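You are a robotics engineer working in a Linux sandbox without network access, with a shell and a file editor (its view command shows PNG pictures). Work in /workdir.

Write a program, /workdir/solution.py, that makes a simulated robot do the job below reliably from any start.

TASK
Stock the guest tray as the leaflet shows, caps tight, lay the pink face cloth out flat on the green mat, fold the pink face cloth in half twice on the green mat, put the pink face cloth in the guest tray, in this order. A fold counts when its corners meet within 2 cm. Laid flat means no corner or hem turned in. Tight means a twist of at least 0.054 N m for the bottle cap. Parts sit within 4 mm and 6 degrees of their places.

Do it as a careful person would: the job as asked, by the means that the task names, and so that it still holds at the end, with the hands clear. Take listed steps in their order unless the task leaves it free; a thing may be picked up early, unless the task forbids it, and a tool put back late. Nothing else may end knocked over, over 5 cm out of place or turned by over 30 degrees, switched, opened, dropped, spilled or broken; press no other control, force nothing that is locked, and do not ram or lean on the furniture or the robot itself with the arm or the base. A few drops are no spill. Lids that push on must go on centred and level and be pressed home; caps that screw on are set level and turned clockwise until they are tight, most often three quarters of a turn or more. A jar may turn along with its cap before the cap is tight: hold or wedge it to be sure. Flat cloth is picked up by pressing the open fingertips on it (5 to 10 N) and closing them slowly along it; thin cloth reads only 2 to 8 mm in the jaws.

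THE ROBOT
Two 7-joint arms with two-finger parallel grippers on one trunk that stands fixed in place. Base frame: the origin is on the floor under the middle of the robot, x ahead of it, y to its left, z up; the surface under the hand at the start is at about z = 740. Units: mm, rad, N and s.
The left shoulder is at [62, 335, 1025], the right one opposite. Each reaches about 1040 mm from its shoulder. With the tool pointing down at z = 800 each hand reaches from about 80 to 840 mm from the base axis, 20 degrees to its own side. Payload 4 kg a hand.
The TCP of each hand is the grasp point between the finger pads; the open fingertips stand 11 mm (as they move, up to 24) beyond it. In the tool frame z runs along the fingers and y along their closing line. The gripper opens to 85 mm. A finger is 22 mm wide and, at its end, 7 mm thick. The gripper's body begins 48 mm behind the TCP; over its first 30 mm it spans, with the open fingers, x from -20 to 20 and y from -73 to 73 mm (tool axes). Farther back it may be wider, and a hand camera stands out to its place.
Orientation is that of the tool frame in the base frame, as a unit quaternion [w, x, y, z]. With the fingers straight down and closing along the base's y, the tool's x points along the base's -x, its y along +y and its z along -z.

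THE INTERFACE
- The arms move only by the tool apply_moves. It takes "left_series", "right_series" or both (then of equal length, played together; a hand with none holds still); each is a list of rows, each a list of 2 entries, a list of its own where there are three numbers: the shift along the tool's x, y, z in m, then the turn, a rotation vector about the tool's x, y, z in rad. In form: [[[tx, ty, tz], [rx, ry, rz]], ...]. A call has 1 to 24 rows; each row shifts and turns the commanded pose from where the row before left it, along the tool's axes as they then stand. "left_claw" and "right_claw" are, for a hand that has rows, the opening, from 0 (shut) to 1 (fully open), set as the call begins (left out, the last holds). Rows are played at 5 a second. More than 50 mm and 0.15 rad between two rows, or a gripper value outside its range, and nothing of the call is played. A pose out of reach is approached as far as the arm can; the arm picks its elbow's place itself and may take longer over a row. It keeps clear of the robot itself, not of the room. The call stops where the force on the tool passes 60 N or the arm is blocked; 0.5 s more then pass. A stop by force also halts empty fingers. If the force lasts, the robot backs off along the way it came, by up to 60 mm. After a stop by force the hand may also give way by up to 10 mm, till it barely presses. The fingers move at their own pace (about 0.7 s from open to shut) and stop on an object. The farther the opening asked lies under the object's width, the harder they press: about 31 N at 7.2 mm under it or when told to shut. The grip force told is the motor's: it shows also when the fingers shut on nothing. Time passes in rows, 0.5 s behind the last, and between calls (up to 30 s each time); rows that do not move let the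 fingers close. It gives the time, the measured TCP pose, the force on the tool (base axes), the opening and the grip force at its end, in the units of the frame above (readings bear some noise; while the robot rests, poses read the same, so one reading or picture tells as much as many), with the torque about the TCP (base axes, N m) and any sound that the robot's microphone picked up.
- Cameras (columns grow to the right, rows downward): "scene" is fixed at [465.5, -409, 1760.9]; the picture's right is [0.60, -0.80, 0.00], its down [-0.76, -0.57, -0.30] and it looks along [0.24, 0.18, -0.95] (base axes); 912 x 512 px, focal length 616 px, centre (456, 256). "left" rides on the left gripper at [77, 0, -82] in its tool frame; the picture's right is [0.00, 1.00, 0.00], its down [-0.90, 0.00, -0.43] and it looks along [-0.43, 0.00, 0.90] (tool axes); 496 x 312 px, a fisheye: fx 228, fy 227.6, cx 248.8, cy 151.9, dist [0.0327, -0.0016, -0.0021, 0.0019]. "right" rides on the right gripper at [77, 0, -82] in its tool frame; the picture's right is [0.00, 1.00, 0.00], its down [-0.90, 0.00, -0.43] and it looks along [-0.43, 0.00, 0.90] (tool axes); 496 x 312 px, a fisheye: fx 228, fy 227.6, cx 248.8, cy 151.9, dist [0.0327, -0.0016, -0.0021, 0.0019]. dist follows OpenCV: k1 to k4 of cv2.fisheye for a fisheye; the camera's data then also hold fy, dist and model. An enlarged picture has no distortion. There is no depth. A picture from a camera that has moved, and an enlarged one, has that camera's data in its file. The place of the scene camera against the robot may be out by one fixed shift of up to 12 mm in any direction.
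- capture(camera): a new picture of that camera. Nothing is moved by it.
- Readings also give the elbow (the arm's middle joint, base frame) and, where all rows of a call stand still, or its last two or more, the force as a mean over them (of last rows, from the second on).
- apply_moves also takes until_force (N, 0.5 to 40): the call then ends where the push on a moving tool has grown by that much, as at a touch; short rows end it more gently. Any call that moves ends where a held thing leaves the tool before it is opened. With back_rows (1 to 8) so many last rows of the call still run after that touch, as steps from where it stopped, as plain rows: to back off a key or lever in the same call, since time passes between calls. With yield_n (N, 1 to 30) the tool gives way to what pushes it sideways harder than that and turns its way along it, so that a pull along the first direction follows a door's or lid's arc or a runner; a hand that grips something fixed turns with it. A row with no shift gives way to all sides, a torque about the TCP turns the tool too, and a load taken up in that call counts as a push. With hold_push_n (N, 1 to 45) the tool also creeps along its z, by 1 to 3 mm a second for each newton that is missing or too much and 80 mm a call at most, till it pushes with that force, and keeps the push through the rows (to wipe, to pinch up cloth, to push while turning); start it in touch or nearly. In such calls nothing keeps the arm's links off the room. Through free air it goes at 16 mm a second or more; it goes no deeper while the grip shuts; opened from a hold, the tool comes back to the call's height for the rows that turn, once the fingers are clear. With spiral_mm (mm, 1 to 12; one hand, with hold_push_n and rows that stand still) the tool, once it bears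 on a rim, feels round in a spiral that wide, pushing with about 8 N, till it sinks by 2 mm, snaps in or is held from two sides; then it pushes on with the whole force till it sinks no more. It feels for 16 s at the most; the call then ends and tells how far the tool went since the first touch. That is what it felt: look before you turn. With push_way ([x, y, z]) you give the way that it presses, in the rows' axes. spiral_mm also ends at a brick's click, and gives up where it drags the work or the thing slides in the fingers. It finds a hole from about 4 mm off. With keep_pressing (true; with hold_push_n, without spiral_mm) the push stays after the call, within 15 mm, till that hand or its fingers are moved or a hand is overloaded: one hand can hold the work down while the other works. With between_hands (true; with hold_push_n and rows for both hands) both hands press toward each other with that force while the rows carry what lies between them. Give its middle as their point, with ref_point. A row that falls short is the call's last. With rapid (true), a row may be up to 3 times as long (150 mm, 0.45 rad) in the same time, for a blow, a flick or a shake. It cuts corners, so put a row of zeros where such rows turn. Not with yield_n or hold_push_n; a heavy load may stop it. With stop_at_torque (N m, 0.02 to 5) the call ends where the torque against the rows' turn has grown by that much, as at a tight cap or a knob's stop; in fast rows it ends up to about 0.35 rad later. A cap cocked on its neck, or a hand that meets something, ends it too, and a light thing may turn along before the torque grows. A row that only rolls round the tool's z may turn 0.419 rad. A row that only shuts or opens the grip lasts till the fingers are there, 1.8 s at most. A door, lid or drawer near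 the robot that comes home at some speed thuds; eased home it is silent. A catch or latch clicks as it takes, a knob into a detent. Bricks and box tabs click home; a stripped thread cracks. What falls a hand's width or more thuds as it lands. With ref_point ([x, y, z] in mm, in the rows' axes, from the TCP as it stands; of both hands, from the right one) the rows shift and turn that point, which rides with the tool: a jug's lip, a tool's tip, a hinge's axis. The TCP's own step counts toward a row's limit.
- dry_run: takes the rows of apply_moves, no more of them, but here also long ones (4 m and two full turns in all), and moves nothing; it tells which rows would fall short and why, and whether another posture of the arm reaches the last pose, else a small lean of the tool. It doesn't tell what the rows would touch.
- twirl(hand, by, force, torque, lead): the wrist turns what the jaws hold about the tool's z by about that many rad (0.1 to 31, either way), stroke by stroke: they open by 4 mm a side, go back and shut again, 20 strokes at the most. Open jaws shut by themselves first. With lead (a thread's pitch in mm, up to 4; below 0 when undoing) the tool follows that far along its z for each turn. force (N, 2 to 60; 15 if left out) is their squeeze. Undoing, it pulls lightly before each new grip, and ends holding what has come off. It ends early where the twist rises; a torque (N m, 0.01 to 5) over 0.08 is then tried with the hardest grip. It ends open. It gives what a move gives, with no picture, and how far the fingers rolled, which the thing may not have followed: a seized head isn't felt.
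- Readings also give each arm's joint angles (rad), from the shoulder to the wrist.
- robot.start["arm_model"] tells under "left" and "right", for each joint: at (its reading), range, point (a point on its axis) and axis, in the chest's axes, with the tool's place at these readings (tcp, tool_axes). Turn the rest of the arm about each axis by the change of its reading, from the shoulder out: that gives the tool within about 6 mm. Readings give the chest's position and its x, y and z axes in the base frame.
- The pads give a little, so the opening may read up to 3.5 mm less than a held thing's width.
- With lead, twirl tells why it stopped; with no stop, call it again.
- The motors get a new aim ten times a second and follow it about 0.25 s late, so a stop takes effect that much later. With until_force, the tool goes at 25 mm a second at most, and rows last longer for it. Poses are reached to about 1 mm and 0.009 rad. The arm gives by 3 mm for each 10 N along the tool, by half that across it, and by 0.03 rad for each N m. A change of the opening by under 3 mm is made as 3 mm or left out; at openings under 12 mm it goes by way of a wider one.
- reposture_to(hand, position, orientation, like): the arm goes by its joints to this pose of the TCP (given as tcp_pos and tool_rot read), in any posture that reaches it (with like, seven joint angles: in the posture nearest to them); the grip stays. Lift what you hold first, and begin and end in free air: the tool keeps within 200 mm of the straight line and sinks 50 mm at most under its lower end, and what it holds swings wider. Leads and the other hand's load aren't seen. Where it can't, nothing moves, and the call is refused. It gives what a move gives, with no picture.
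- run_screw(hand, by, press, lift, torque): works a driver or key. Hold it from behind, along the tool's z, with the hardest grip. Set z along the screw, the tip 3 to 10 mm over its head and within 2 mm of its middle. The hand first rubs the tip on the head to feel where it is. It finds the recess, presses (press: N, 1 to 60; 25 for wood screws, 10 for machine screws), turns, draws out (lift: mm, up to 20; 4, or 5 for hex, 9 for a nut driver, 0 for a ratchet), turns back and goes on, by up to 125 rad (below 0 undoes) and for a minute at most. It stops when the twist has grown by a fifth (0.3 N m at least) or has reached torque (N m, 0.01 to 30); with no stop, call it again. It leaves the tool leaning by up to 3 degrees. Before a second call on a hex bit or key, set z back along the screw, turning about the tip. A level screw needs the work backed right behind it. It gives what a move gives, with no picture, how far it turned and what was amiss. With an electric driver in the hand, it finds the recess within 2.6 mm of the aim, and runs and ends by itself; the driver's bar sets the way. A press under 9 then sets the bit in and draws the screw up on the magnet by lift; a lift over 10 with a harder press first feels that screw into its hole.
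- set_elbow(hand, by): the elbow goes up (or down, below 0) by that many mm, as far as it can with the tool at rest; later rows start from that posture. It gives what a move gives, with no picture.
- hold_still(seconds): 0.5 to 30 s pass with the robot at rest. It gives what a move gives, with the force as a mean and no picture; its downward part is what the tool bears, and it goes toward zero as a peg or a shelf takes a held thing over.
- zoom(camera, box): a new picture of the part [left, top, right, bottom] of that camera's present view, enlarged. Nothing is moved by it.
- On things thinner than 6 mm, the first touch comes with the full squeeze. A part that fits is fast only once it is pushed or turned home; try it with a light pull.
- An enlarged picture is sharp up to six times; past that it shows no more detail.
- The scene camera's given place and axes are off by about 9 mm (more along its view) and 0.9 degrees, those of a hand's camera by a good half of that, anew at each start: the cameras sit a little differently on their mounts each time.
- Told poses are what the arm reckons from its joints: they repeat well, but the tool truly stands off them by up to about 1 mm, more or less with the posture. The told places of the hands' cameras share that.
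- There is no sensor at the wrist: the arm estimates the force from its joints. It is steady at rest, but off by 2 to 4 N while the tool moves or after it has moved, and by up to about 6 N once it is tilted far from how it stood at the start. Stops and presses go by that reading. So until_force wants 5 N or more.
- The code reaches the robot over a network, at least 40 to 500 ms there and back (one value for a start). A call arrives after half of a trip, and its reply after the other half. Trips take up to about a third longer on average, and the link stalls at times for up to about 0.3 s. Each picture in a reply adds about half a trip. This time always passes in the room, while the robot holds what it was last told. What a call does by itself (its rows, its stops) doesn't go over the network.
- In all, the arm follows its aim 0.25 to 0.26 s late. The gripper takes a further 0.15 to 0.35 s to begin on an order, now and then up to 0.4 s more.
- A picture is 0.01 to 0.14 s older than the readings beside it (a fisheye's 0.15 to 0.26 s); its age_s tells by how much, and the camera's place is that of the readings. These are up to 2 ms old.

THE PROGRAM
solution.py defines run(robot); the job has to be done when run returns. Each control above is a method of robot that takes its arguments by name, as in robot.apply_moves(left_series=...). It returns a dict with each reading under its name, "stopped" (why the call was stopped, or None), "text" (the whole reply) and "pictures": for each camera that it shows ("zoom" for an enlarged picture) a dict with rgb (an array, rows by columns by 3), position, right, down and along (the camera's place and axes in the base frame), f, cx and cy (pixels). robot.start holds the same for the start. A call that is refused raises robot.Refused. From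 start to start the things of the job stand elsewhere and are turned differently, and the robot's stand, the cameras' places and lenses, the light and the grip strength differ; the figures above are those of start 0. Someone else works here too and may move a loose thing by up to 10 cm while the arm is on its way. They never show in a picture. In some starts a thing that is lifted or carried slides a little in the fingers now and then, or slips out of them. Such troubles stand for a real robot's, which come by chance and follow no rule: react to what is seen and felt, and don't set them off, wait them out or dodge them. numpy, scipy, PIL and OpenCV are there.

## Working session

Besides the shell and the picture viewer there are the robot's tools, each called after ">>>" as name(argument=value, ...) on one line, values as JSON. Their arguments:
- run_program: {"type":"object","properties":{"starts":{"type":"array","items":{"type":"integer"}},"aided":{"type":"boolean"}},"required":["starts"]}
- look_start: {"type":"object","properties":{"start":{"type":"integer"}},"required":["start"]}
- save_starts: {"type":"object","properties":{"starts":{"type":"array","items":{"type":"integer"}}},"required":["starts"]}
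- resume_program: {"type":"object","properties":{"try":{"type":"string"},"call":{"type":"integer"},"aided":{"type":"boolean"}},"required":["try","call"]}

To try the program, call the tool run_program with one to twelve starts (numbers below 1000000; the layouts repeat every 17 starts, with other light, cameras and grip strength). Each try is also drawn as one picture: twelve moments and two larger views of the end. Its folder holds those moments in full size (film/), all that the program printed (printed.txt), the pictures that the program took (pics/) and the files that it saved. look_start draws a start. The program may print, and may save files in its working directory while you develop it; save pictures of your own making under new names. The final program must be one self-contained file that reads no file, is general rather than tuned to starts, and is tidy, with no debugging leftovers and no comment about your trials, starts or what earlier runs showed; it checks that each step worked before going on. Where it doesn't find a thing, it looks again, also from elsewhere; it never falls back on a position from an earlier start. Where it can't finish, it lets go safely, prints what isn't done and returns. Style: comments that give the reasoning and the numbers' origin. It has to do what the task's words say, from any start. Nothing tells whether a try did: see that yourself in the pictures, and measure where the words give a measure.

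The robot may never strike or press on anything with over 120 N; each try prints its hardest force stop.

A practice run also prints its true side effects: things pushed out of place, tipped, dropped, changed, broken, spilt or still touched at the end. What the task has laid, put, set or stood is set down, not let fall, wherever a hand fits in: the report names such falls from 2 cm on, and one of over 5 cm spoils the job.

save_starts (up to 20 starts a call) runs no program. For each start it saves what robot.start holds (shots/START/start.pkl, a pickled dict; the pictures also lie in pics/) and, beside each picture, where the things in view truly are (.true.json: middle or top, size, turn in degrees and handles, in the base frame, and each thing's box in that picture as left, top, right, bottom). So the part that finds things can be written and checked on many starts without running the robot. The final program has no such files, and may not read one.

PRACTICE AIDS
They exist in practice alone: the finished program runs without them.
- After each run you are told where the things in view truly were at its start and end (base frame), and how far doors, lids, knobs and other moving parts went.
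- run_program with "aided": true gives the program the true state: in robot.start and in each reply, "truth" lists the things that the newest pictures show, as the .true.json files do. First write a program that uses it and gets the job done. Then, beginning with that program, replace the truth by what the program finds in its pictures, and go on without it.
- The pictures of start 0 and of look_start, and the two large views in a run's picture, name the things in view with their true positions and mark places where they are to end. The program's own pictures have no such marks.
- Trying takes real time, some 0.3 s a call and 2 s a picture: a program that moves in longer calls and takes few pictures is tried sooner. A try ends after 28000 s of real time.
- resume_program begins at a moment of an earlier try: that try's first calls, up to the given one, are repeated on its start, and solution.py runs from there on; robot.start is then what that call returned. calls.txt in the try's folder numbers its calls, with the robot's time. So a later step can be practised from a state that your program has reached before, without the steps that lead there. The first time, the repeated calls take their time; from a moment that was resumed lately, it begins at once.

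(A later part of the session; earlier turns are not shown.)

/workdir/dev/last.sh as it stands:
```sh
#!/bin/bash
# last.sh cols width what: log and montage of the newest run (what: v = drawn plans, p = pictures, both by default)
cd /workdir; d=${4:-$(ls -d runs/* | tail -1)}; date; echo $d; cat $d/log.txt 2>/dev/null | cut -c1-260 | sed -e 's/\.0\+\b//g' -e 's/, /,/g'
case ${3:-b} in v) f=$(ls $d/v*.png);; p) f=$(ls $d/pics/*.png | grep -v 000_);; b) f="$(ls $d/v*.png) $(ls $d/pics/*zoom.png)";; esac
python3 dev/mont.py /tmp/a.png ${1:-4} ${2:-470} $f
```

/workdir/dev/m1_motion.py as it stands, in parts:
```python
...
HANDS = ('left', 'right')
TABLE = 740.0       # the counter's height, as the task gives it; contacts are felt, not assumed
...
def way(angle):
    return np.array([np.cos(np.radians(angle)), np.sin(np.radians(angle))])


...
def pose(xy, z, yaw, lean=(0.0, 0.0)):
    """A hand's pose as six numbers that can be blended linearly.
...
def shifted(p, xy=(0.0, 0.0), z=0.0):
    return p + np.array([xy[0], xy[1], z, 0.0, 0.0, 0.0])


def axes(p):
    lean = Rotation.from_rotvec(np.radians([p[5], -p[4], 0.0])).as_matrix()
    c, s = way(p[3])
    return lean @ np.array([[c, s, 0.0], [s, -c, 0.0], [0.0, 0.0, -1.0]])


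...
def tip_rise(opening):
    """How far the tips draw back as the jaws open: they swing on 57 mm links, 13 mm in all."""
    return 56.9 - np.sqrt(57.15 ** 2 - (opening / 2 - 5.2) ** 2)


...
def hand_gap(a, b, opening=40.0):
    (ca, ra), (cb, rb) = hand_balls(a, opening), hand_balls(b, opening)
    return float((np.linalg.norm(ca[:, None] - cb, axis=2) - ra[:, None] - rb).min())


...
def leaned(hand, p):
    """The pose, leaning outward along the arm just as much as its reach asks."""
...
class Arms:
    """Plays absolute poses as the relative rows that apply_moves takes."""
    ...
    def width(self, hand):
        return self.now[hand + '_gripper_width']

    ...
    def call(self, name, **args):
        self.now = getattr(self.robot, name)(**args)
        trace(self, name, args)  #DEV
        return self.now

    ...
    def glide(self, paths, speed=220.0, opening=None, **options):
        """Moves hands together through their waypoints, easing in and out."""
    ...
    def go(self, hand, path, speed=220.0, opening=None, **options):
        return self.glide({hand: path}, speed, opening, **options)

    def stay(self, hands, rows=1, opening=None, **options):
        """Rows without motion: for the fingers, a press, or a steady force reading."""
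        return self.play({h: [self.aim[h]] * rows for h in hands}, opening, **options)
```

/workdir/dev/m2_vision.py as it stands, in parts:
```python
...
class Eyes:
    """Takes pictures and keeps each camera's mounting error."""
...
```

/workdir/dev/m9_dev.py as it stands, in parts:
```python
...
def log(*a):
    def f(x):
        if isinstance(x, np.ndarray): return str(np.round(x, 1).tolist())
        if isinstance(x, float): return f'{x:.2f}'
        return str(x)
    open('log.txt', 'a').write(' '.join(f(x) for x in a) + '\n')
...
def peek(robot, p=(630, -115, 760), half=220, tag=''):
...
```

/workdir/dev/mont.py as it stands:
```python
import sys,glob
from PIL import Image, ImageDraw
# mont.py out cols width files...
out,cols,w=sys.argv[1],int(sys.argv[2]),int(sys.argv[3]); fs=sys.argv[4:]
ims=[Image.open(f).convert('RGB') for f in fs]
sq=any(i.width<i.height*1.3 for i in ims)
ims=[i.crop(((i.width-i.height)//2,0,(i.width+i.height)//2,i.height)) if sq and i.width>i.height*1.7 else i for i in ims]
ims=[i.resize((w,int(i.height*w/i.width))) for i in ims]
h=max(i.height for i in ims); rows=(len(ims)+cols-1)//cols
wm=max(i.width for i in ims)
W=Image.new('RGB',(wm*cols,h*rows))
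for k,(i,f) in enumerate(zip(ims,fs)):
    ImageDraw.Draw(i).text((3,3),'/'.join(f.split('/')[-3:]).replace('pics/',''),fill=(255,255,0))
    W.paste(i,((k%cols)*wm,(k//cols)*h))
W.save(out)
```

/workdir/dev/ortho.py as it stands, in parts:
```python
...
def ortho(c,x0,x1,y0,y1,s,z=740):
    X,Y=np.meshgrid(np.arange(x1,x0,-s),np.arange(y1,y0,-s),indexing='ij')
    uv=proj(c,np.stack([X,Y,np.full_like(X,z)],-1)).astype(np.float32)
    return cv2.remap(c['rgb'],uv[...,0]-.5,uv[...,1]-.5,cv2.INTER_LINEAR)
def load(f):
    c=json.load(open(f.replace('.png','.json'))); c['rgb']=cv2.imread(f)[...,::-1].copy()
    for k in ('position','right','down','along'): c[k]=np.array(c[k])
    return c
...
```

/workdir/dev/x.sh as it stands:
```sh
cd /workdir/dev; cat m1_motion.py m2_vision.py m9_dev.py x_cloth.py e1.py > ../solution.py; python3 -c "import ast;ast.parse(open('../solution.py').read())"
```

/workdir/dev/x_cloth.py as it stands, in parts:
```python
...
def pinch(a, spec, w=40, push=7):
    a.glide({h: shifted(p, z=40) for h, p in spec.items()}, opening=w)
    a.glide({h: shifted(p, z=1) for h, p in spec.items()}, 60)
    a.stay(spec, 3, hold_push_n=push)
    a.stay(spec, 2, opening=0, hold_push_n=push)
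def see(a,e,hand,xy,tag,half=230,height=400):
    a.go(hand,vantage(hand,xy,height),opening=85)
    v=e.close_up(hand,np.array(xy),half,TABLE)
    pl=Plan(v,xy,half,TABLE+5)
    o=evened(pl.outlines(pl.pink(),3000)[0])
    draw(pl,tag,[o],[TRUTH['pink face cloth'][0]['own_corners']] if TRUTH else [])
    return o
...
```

View /tmp/a.png

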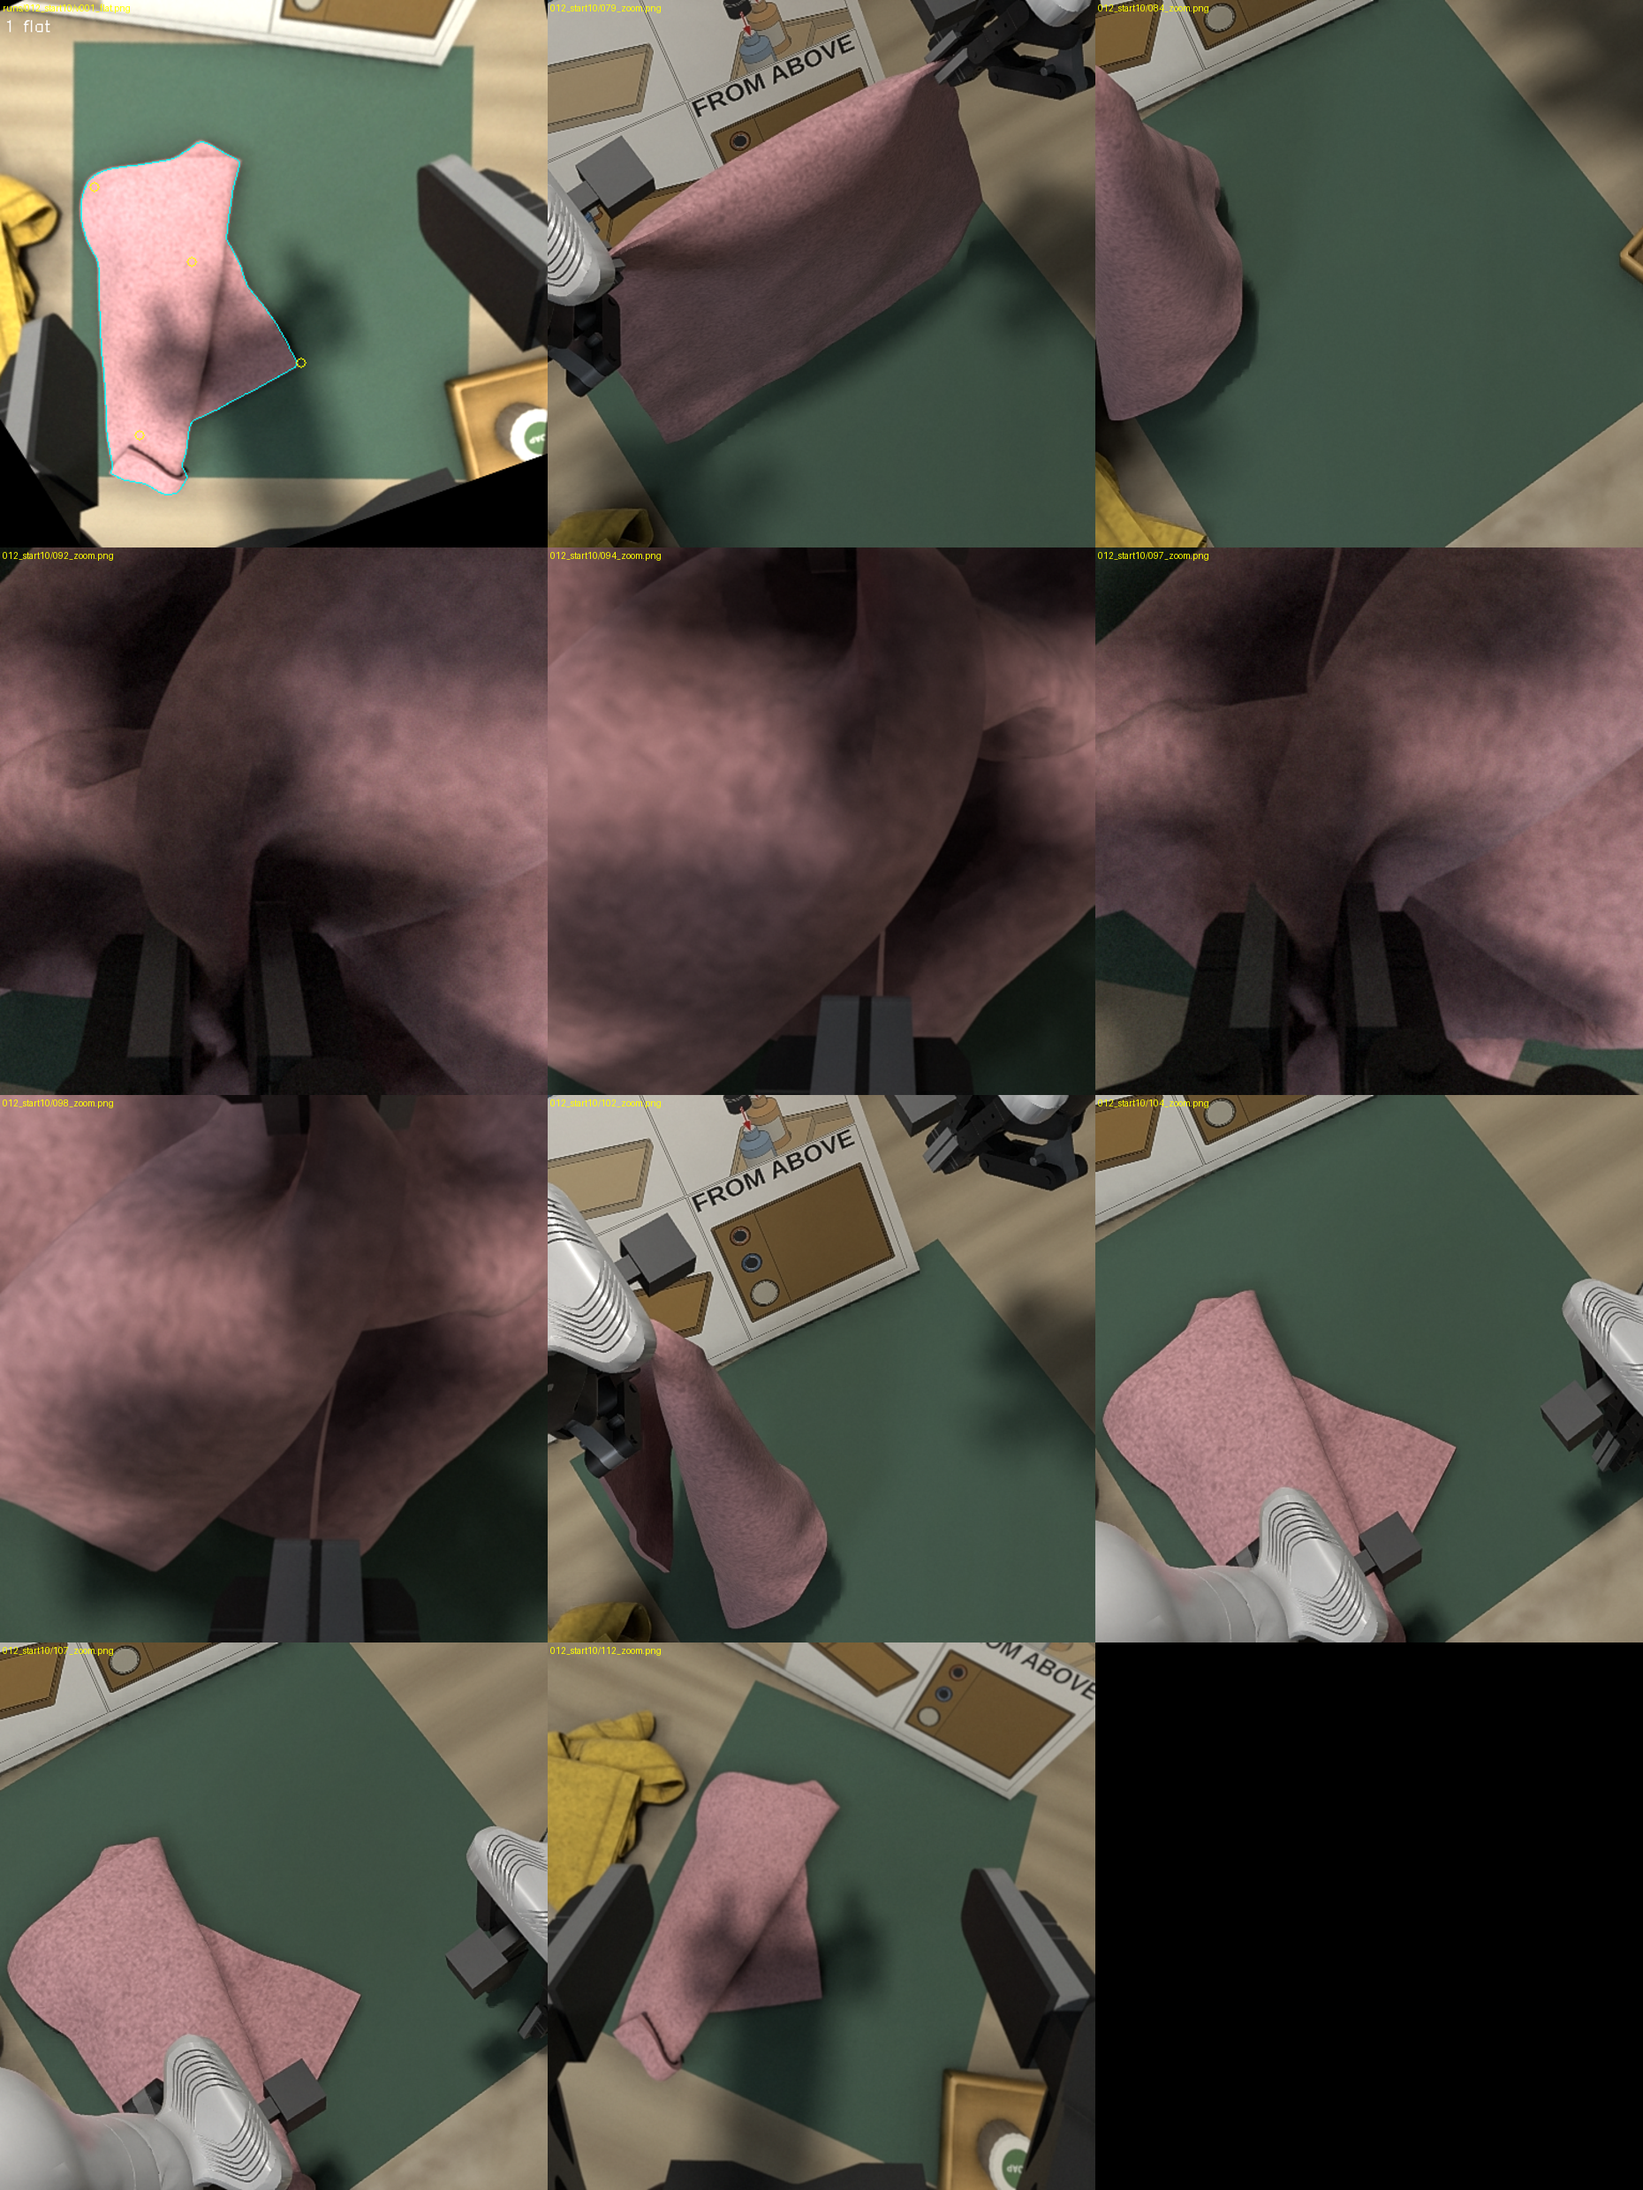

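```bash
cd /workdir/dev; bash x.sh && tail -22 ../solution.py | head -8; grep -c "_elbow'\]" ../solution.py
```

```text
    return dist(a.measured('left')[:3],a.measured('right')[:3])
def run(robot):
    a=Arms(robot); e=Eyes(a)
    a.stay(HANDS,1)
    d=220
    L=lambda x,z,k=0: leaned('left',pose((x,-115+d/2),z,-90,15*way(-90)+k*way(0)))
    R=lambda x,z,k=0: leaned('right',pose((x,-115-d/2),z,90,15*way(90)+k*way(0)))
    log(hand_gap(L(520,1030),R(520,1030)),a.now['right_joint angles'],a.now['right_elbow'])
3
```

>>> resume_program(try="011_start10", call=60, aided=true)

```text
start 10: the program ran to its end; ended at 115 s after 17 calls; force stops 0; side effects: none; picture: runs/013_start10/film.png
truly, at the start (base frame, mm): guest tray middle [485.0, -407.0, 750.0], turned 104.0 degrees; little shampoo bottle middle [420.0, -338.0, 780.0], turned 104.0 degrees; little lotion bottle middle [444.0, -434.0, 780.0], turned 104.0 degrees; round soap middle [505.0, -321.0, 757.0], turned 104.0 degrees; bottle cap middle [478.0, -380.0, 753.0], turned 104.0 degrees; bottle cap middle [538.0, -414.0, 753.0], turned 104.0 degrees; pink face cloth middle [806.0, -405.0, 762.0], its own corners [[806.0, -327.0, 746.0], [753.0, -410.0, 743.0], [825.0, -544.0, 743.0], [881.0, -325.0, 744.0]], 33% lying open; green mat top [640.0, -115.0, 740.0], turned -90.0 degrees; guest tray inside top [476.0, -374.0, 745.0], turned 104.0 degrees; yellow t-shirt middle [624.0, 155.0, 763.0], its own corners (two of the hem, then the upper outer ends) [[535.0, 135.0, 742.0], [605.0, 76.0, 755.0], [679.0, 67.0, 751.0], [589.0, 256.0, 741.0]], the middle of its top edge [731.0, 122.0, 754.0], 24% lying open
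truly, at the end (base frame, mm): guest tray middle [485.0, -407.0, 750.0], turned 104.0 degrees; little shampoo bottle middle [420.0, -338.0, 780.0], turned 104.0 degrees; little lotion bottle middle [444.0, -434.0, 780.0], turned 104.0 degrees; round soap middle [505.0, -321.0, 757.0], turned 104.0 degrees; bottle cap middle [478.0, -380.0, 753.0], turned 104.0 degrees; bottle cap middle [538.0, -414.0, 753.0], turned 104.0 degrees; pink face cloth middle [647.0, -114.0, 743.0], its own corners [[783.0, -252.0, 743.0], [783.0, 24.0, 743.0], [510.0, 25.0, 743.0], [511.0, -253.0, 743.0]], 100% lying open; green mat top [640.0, -115.0, 740.0], turned -90.0 degrees; guest tray inside top [476.0, -374.0, 745.0], turned 104.0 degrees; yellow t-shirt middle [624.0, 154.0, 763.0], its own corners (two of the hem, then the upper outer ends) [[533.0, 70.0, 742.0], [609.0, 77.0, 751.0], [679.0, 67.0, 751.0], [589.0, 256.0, 741.0]], the middle of its top edge [731.0, 122.0, 754.0], 24% lying open; folded blue t-shirt middle [611.0, 394.0, 770.0], turned -89.0 degrees; folded blue t-shirt middle [607.0, 387.0, 750.0], turned -91.0 degrees; guest tray leaflet middle [923.0, -54.0, 873.0], turned -97.0 degrees
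```

```bash
cd /workdir; bash dev/last.sh 3 450 b; cut -c1-200 runs/013*/trace.txt
```

```text
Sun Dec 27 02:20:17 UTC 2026
runs/013_start10
76.88 [-0.583,0.81,-1.169,1.189,0.457,1.066,1.206] [306.1,-502.8,1319]
  ! 93.90 ['right hand out of reach,approached as far as the arm can: row 1']
[-0.297,0.592,-0.426,1.203,-0.222,1.026,1.635] [281,-403.9,1375]
cloth  [[523,-251,1038],[528,20,1039],[501,23,787],[519,-250,790]] 1052 0.12
cloth  [[603,-251,878],[608,20,879],[486,22,743],[494,-255,743]] 892 0.47
cloth  [[763,-252,751],[767,21,752],[510,25,743],[511,-253,743]] 764 0.95
cloth  [[779,-253,743],[776,25,743],[510,25,743],[511,-253,743]] 754 0.99
  true [[783,-252,743],[783,24,743],[510,25,743],[511,-253,743]] 747 1
[4/91.5] apply l [699.4, -6.9, 1040.4, -90.0, 20.1, -24.7] F [-2.4, -0.8, -1.9] Tz 0.13 w 3.8 24.8 E [287, 212, 1359]  
[4/91.5] apply r [699.5, -225.1, 1039.7, 90.3, 20.1, 25.2] F [1.3, -0.3, -0.8] Tz -0.18 w 4.5 25.3 E [306, -503, 1319]  
[11/93.9] set_e r [699.6, -225.1, 1039.8, 90.3, 20.1, 25.2] F [1.2, -0.1, -0.5] Tz 0.2 w 4.5 24.4 E [281, -404, 1375] {'by': 150} ['right hand out of reach, approached as far as the arm can: row 1']
[20/96.5] apply l [519.6, -6.4, 1039.7, -90.2, 10.2, -15.0] F [-1.2, 0.3, -1.5] Tz 0.02 w 3.8 25.2 E [182, 214, 1410]  
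[20/96.5] apply r [520.1, -225.2, 1040.2, 89.9, 10.1, 15.0] F [1.7, -0.8, -0.8] Tz 0.07 w 4.5 24.7 E [161, -365, 1432]  
[25/97.9] apply l [520.1, -6.0, 1039.8, -90.2, 10.2, -15.0] F [-1.2, 0.2, -1.1] Tz 0.01 w 3.8 24.8 E [183, 215, 1410]  
[25/97.9] apply r [520.0, -224.6, 1040.9, 89.9, 10.3, 14.9] F [1.5, -0.8, -0.6] Tz 0.07 w 4.5 24.7 E [161, -364, 1432]  
[39/101.1] apply l [600.6, -6.3, 879.8, -90.2, 10.2, -15.0] F [-1.7, -1.0, -1.2] Tz 0.26 w 3.8 24.9 E [282, 174, 1346]  
[39/101.1] apply r [601.1, -224.3, 880.3, 89.9, 10.3, 14.9] F [0.6, 0.0, -0.3] Tz -0.02 w 4.5 24.9 E [291, -381, 1373]  
[50/104.2] apply l [760.3, -5.5, 751.7, -90.1, 19.7, -15.4] F [-1.7, -0.6, -0.5] Tz 0.25 w 3.8 25.3 E [391, 156, 1218]  
[50/104.2] apply r [759.8, -225.3, 753.0, 90.1, 19.8, 15.0] F [0.9, 0.0, -0.4] Tz -0.11 w 4.5 24.9 E [412, -381, 1250]  
[57/106.2] apply l [760.2, -5.8, 752.3, -90.2, 20.0, -15.0] F [0.7, 0.3, -0.6] Tz 0.1 w 30.1 0.1 E [390, 154, 1218]  
[57/106.2] apply r [759.9, -225.8, 753.5, 90.1, 19.8, 15.0] F [1.4, -0.1, -0.3] Tz -0.12 w 30.4 0.0 E [411, -381, 1251]  
[60/108.0] apply l [760.2, -6.4, 812.4, -90.2, 20.0, -15.0] F [-0.5, 0.3, -2.2] Tz -0.01 w 30.1 0.0 E [374, 158, 1247]  
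[60/108.0] apply r [760.3, -225.4, 813.2, 90.1, 19.8, 15.0] F [1.1, 0.0, -0.1] Tz -0.24 w 30.4 0.0 E [390, -374, 1283]  
[63/111.5] apply l [400.1, 248.9, 949.1, -20.0, 0.1, -0.2] F [-1.4, -1.0, -1.1] Tz 0.07 w 30.1 0.0 E [125, 261, 1435]  
[65/114.3] apply r [645.7, -108.8, 1062.0, 20.6, 40.7, 15.4] F [0.2, -0.2, 0.7] Tz -0.3 w 85.0 0.0 E [157, -279, 1431]  
```

View /tmp/a.png

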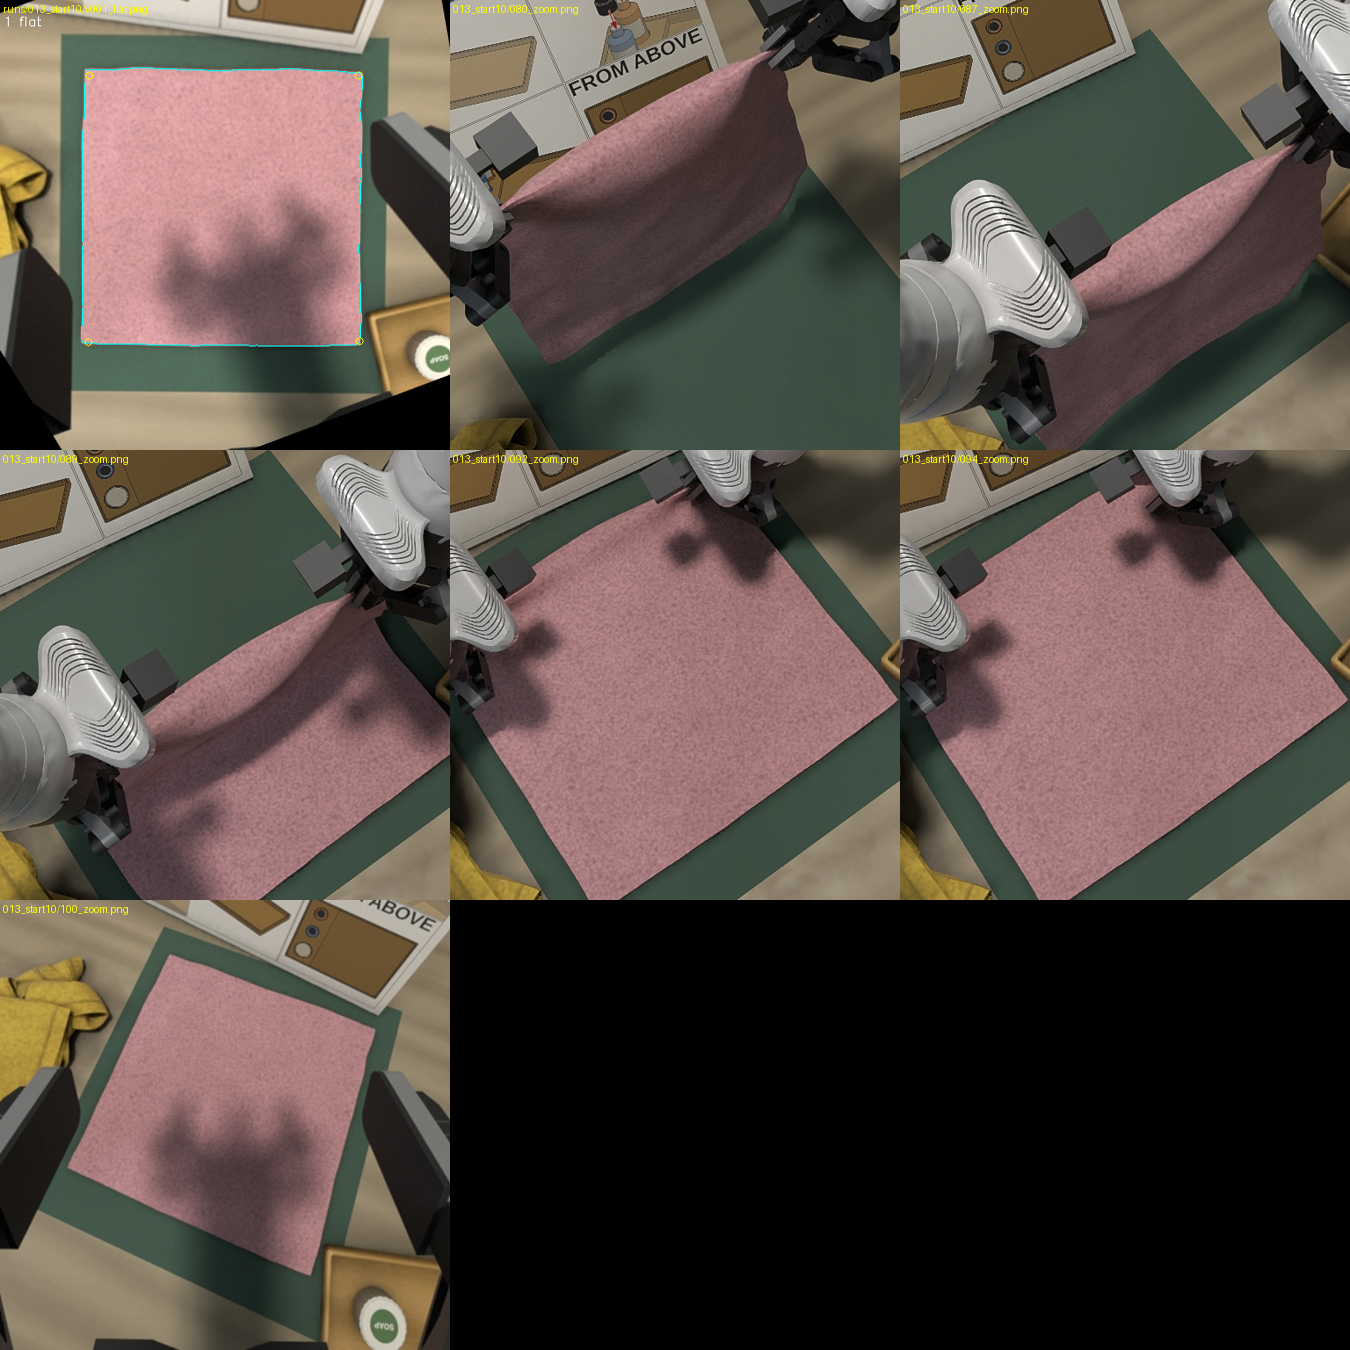

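```bash
cd /workdir/dev; tail -3 ../runs/013_start10/calls.txt; cat >> x_cloth.py <<'E'
def elbows(a):
    if a.now['right_elbow'][1] < -430: a.call('set_elbow',hand='right',by=100)
def edge_pose(hand,xy,yaw,w,lean=10,z=TABLE+4):
    p=leaned(hand,pose(xy,z,yaw,lean*way(yaw))); R=axes(p)
    p[:3]+=R[:,2]*tip_rise(w)+R[:,0]*11*np.clip(R[2,0]/.1,-1,1)
    return p
E
cat > e1.py <<'E'
def run(robot):
    a=Arms(robot); e=Eyes(a)
    a.stay(HANDS,1)
    c=peek(robot)[:,:2]
    # near corners to far corners, closing across the hem
    w=30; ins=10; side=16
    pl=edge_pose('left',c[2]+(ins,-side),-90,w,15); pr=edge_pose('right',c[3]+(ins,side),90,w,15)
    log('gap',hand_gap(pl,pr))
    a.glide({'left':shifted(pl,z=120),'right':shifted(pr,z=120)},opening=w); elbows(a)
    pinch(a,{'left':pl,'right':pr},w)
    log('w',a.width('left'),a.width('right'))
    peek(robot)
    s={h:a.aim[h].copy() for h in HANDS}
    span=c[1][0]-c[2][0]-2*ins
    def at(h,k,z): 
        p=shifted(s[h],(k*span,0)); p[2]=z; return leaned(h,p)
    a.glide({h:[at(h,.03,770),at(h,.2,820),at(h,.5,850)] for h in HANDS},120)
    peek(robot)
    a.glide({h:[at(h,.8,810),at(h,.96,770),at(h,1,756)] for h in HANDS},120)
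    peek(robot)
    a.stay(HANDS,3,opening=30)
    peek(robot)
    a.glide({h:shifted(a.aim[h],(0,0),60) for h in HANDS},100)
    a.go('left',pose((400,250),950,-20))
    o=see(a,e,'right',(700,-115),'fold',half=180,height=400)
E
bash x.sh && echo ok
```

```text
75 114.3 s apply_moves
76 114.4 s capture
77 114.5 s zoom
ok
```

>>> resume_program(try="013_start10", call=77, aided=true)

```text
start 10: the program ran to its end; ended at 141 s after 20 calls; force stops 0; side effects: none; picture: runs/014_start10/film.png
truly, at the start (base frame, mm): guest tray middle [485.0, -407.0, 750.0], turned 104.0 degrees; little shampoo bottle middle [420.0, -338.0, 780.0], turned 104.0 degrees; little lotion bottle middle [444.0, -434.0, 780.0], turned 104.0 degrees; round soap middle [505.0, -321.0, 757.0], turned 104.0 degrees; bottle cap middle [478.0, -380.0, 753.0], turned 104.0 degrees; bottle cap middle [538.0, -414.0, 753.0], turned 104.0 degrees; pink face cloth middle [806.0, -405.0, 762.0], its own corners [[806.0, -327.0, 746.0], [753.0, -410.0, 743.0], [825.0, -544.0, 743.0], [881.0, -325.0, 744.0]], 33% lying open; green mat top [640.0, -115.0, 740.0], turned -90.0 degrees; guest tray inside top [476.0, -374.0, 745.0], turned 104.0 degrees; yellow t-shirt middle [624.0, 155.0, 763.0], its own corners (two of the hem, then the upper outer ends) [[535.0, 135.0, 742.0], [605.0, 76.0, 755.0], [679.0, 67.0, 751.0], [589.0, 256.0, 741.0]], the middle of its top edge [731.0, 122.0, 754.0], 24% lying open
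truly, at the end (base frame, mm): guest tray middle [485.0, -407.0, 750.0], turned 104.0 degrees; little shampoo bottle middle [420.0, -338.0, 780.0], turned 104.0 degrees; little lotion bottle middle [444.0, -434.0, 780.0], turned 104.0 degrees; round soap middle [505.0, -321.0, 757.0], turned 104.0 degrees; bottle cap middle [478.0, -380.0, 753.0], turned 104.0 degrees; bottle cap middle [538.0, -414.0, 753.0], turned 104.0 degrees; pink face cloth middle [723.0, -118.0, 746.0], its own corners [[782.0, -256.0, 743.0], [781.0, 21.0, 744.0], [781.0, 21.0, 754.0], [802.0, -250.0, 760.0]], 51% lying open; green mat top [640.0, -115.0, 740.0], turned -90.0 degrees; guest tray inside top [476.0, -374.0, 745.0], turned 104.0 degrees; guest tray leaflet middle [923.0, -54.0, 873.0], turned -97.0 degrees; yellow t-shirt middle [624.0, 154.0, 763.0], its own corners (two of the hem, then the upper outer ends) [[533.0, 70.0, 742.0], [609.0, 77.0, 751.0], [679.0, 67.0, 751.0], [589.0, 256.0, 741.0]], the middle of its top edge [731.0, 122.0, 754.0], 24% lying open; folded blue t-shirt middle [611.0, 394.0, 770.0], turned -89.0 degrees; folded blue t-shirt middle [607.0, 387.0, 750.0], turned -91.0 degrees
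```

```bash
cd /workdir; bash dev/last.sh 4 400 b; cut -c1-200 runs/014*/trace.txt | tail -12
```

```text
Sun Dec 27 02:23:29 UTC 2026
runs/014_start10
cloth  [[783,-252,743],[783,24,743],[510,25,743],[511,-253,743]] 747 1
gap 81.32
w 2.40 5.90
cloth  [[774,-255,743],[778,23,743],[520,20,742],[513,-248,743]] 754 0.98
cloth  [[773,-256,743],[778,22,743],[641,19,838],[640,-248,838]] 852 0.60
cloth  [[785,-255,743],[782,21,743],[776,20,758],[767,-247,753]] 764 0.49
cloth  [[782,-256,743],[778,21,744],[777,22,753],[787,-249,775]] 775 0.50
  true [[782,-256,743],[781,21,744],[781,21,754],[802,-250,760]] 760 0.51
[107/125.2] apply l [523.8, -3.4, 745.9, -89.9, 0.7, -15.3] F [-0.3, -0.3, 6.6] Tz 0.09 w 2.4 24.7 E [322, 153, 1302] {'hold_push_n': 7} 
[107/125.2] apply r [523.3, -224.6, 745.8, 90.2, 0.3, 15.1] F [1.9, 0.2, 7.6] Tz -0.16 w 5.9 19.3 E [351, -364, 1327] {'hold_push_n': 7} 
[115/128.0] apply l [648.0, -3.8, 841.6, -89.7, 0.2, -15.0] F [-1.7, -1.3, -1.2] Tz 0.02 w 2.1 24.7 E [362, 165, 1267]  
[115/128.0] apply r [648.0, -224.6, 844.2, 90.0, 0.0, 15.0] F [0.4, -0.7, 0.2] Tz -0.08 w 3.1 24.8 E [370, -351, 1308]  
[123/130.8] apply l [776.9, -4.2, 756.9, -90.3, 6.7, -18.3] F [-0.7, -1.3, 0.6] Tz 0.14 w 1.8 25.0 E [442, 187, 1129]  
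[123/130.8] apply r [776.4, -224.2, 756.6, 90.2, 0.5, 15.1] F [0.9, 0.1, 1.7] Tz -0.15 w 3.1 24.9 E [466, -336, 1136]  
[128/132.8] apply l [777.0, -4.1, 756.6, -90.3, 6.7, -18.3] F [-0.2, -0.4, -0.4] Tz 0.1 w 29.7 0.1 E [442, 187, 1129]  
[128/132.8] apply r [776.2, -224.6, 756.5, 90.2, 0.5, 15.1] F [0.9, 0.0, 0.0] Tz -0.12 w 30.4 0.1 E [466, -336, 1136]  
[132/134.6] apply l [777.1, -4.4, 816.3, -90.3, 6.8, -18.3] F [-2.1, -0.1, -1.0] Tz 0.05 w 29.7 0.1 E [438, 192, 1147]  
[132/134.6] apply r [776.8, -225.0, 816.1, 90.2, 0.5, 15.1] F [1.5, -0.9, 0.6] Tz -0.12 w 30.4 0.0 E [461, -334, 1153]  
[134/137.8] apply l [401.4, 251.1, 952.1, -20.1, 0.1, -0.1] F [-0.4, -0.3, -1.6] Tz 0.08 w 29.7 0.0 E [124, 263, 1435]  
[137/140.8] apply r [715.6, -110.0, 1010.9, 18.7, 41.3, 14.3] F [1.7, 1.0, -0.3] Tz -0.1 w 85.0 0.1 E [229, -250, 1402]  
```

View /tmp/a.png

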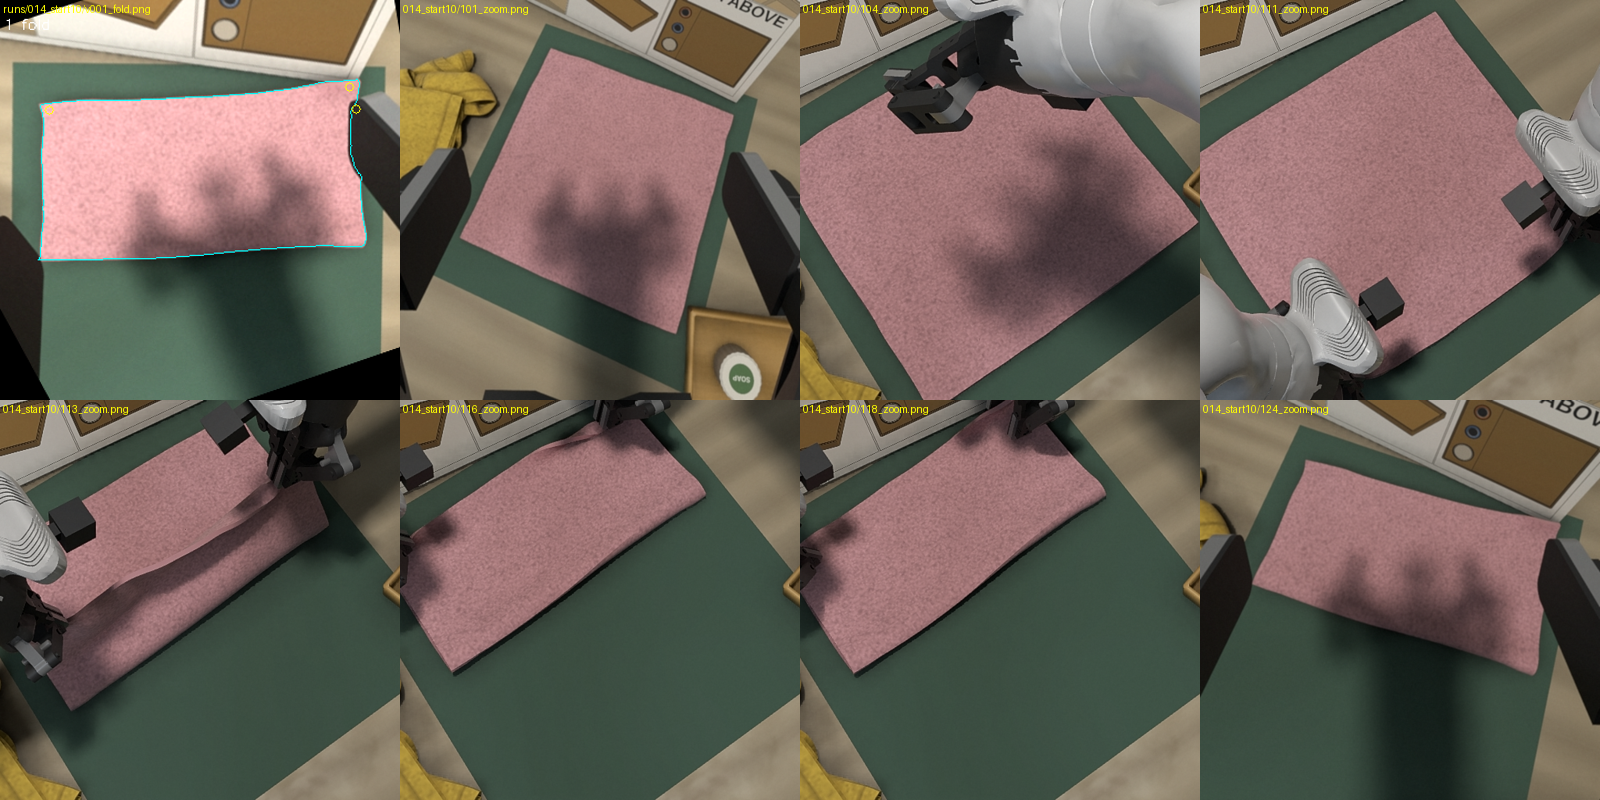

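```bash
cd /workdir; cat dev/ortho.py; python3 - <<'E'
import json
for s in range(17):
    d=json.load(open(f'shots/{s}/pics/000_scene.true.json'))['things']
    g=lambda n:[t for t in d if t['name']==n]
    c=g('pink face cloth'); t=g('guest tray'); m=g('green mat'); l=g('guest tray leaflet')
    print(s,'mat',m[0]['top'][:2] if m else None,'tray',(t[0]['centre'][:2],t[0]['yaw']) if t else None,'cloth',[[int(v) for v in p] for p in c[0]['own_corners']] if c else None,'leaf',(l[0]['centre'][:2],l[0]['yaw']) if l else None)
E
```

```text
import numpy as np, cv2, pickle, json
def proj(c,P):
    d=np.asarray(P,float)-np.array(c['position']); x=d@np.array(c['right']); y=d@np.array(c['down']); z=d@np.array(c['along'])
    if c.get('model')=='fisheye':
        r=np.hypot(x,y)+1e-9; t=np.arctan2(r,z); k=c['dist']; td=t*(1+k[0]*t**2+k[1]*t**4+k[2]*t**6+k[3]*t**8)
        return np.stack([c['cx']+c['f']*td*x/r,c['cy']+c['fy']*td*y/r],-1)
    return np.stack([c['cx']+c['f']*x/z,c['cy']+c['f']*y/z],-1)
def ortho(c,x0,x1,y0,y1,s,z=740):
    X,Y=np.meshgrid(np.arange(x1,x0,-s),np.arange(y1,y0,-s),indexing='ij')
    uv=proj(c,np.stack([X,Y,np.full_like(X,z)],-1)).astype(np.float32)
    return cv2.remap(c['rgb'],uv[...,0]-.5,uv[...,1]-.5,cv2.INTER_LINEAR)
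def load(f):
    c=json.load(open(f.replace('.png','.json'))); c['rgb']=cv2.imread(f)[...,::-1].copy()
    for k in ('position','right','down','along'): c[k]=np.array(c[k])
    return c
if __name__=='__main__':
    ims=[]
    for i in range(17):
        s=pickle.load(open(f'../shots/{i}/start.pkl','rb'))
        o=ortho(s['pictures']['scene'],150.,1150.,-800.,300.,3.)
        o=np.clip(o*1.4,0,255).astype(np.uint8)
        for x in range(200,1150,100):
            for y in range(-700,300,100): cv2.circle(o,(int((300-y)/3),int((1150-x)/3)),1,(255,0,0) if y else (0,0,255),-1)
        cv2.putText(o,str(i),(5,20),0,.7,(255,255,0),2); ims.append(o)
    ims+= [ims[0]*0]*3
    cv2.imwrite('/tmp/a.png',np.vstack([np.hstack(ims[k:k+5]) for k in range(0,20,5)])[...,::-1])
0 mat [640.0, -115.0] tray ([530.0, -300.0], 70.0) cloth [[814, -353, 744], [739, -418, 743], [773, -565, 743], [892, -370, 744]] leaf None
1 mat [640.0, -115.0] tray ([461.0, -379.0], -162.0) cloth [[791, -364, 743], [716, -425, 743], [737, -574, 743], [875, -385, 744]] leaf None
2 mat [690.0, -165.0] tray ([545.0, -383.0], 69.0) cloth [[855, -372, 745], [803, -455, 743], [880, -582, 743], [922, -366, 744]] leaf None
3 mat [640.0, -115.0] tray ([508.0, -359.0], -54.0) cloth [[813, -356, 746], [722, -398, 743], [730, -549, 743], [871, -377, 744]] leaf None
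4 mat [640.0, -115.0] tray ([453.0, -431.0], -165.0) cloth [[818, -329, 743], [752, -403, 743], [808, -546, 743], [891, -325, 744]] leaf None
5 mat [640.0, -165.0] tray ([552.0, -374.0], -89.0) cloth [[775, -377, 747], [700, -442, 743], [732, -596, 743], [850, -390, 744]] leaf ([932.0, -58.0], -101.0)
6 mat [640.0, -115.0] tray ([454.0, -337.0], 139.0) cloth [[798, -322, 744], [735, -400, 743], [794, -541, 743], [870, -330, 744]] leaf None
7 mat [640.0, -165.0] tray ([532.0, -358.0], 97.0) cloth [[775, -377, 747], [700, -442, 743], [732, -596, 743], [850, -390, 744]] leaf None
8 mat [640.0, -115.0] tray ([483.0, -411.0], -170.0) cloth [[733, -355, 743], [670, -432, 743], [713, -575, 743], [801, -370, 744]] leaf None
9 mat [640.0, -115.0] tray ([541.0, -324.0], -171.0) cloth [[808, -309, 743], [733, -378, 743], [788, -521, 743], [858, -311, 749]] leaf None
10 mat [640.0, -115.0] tray ([485.0, -407.0], 104.0) cloth [[806, -327, 746], [753, -410, 743], [825, -544, 743], [881, -325, 744]] leaf None
11 mat [690.0, -215.0] tray ([555.0, -536.0], 124.0) cloth [[884, -456, 745], [790, -488, 743], [785, -643, 743], [941, -484, 744]] leaf None
12 mat [640.0, -115.0] tray ([495.0, -411.0], 33.0) cloth [[778, -286, 745], [699, -349, 743], [731, -499, 743], [849, -303, 744]] leaf None
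13 mat [640.0, -115.0] tray ([487.0, -390.0], 56.0) cloth [[801, -369, 745], [718, -425, 743], [734, -575, 743], [873, -388, 744]] leaf None
14 mat [640.0, -115.0] tray ([450.0, -359.0], 151.0) cloth [[859, -324, 743], [769, -362, 743], [776, -517, 743], [925, -341, 744]] leaf None
15 mat [640.0, -215.0] tray ([482.0, -468.0], 98.0) cloth [[790, -457, 749], [716, -523, 743], [752, -673, 743], [860, -473, 745]] leaf None
16 mat [640.0, -115.0] tray ([482.0, -415.0], -126.0) cloth [[758, -341, 744], [696, -420, 743], [755, -561, 743], [831, -352, 744]] leaf None
```

```bash
cd /workdir/dev; cat > /tmp/v.py <<'E'
import sys; sys.path.insert(0,'/workdir/dev')
from ortho import *
ims=[]
for i in range(17):
    s=pickle.load(open(f'/workdir/shots/{i}/start.pkl','rb'))
    o=ortho(s['pictures']['scene'],280.,1020.,-730.,130.,2.4)
    o=np.clip(o*1.4,0,255).astype(np.uint8)
    d=json.load(open(f'/workdir/shots/{i}/pics/000_scene.true.json'))['things']
    for t in d:
        if t['name']=='pink face cloth':
            for k,p in enumerate(t['own_corners']): cv2.putText(o,str(k),(int((130-p[1])/2.4)-3,int((1020-p[0])/2.4)+4),0,.35,(0,255,255),1)
    cv2.putText(o,str(i),(5,20),0,.7,(255,255,0),2); ims.append(o)
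ims+= [ims[0]*0]*3
cv2.imwrite('/tmp/a.png',np.vstack([np.hstack(ims[k:k+5]) for k in range(0,20,5)])[...,::-1])
E
python3 /tmp/v.py
```

```text
(no output)
```

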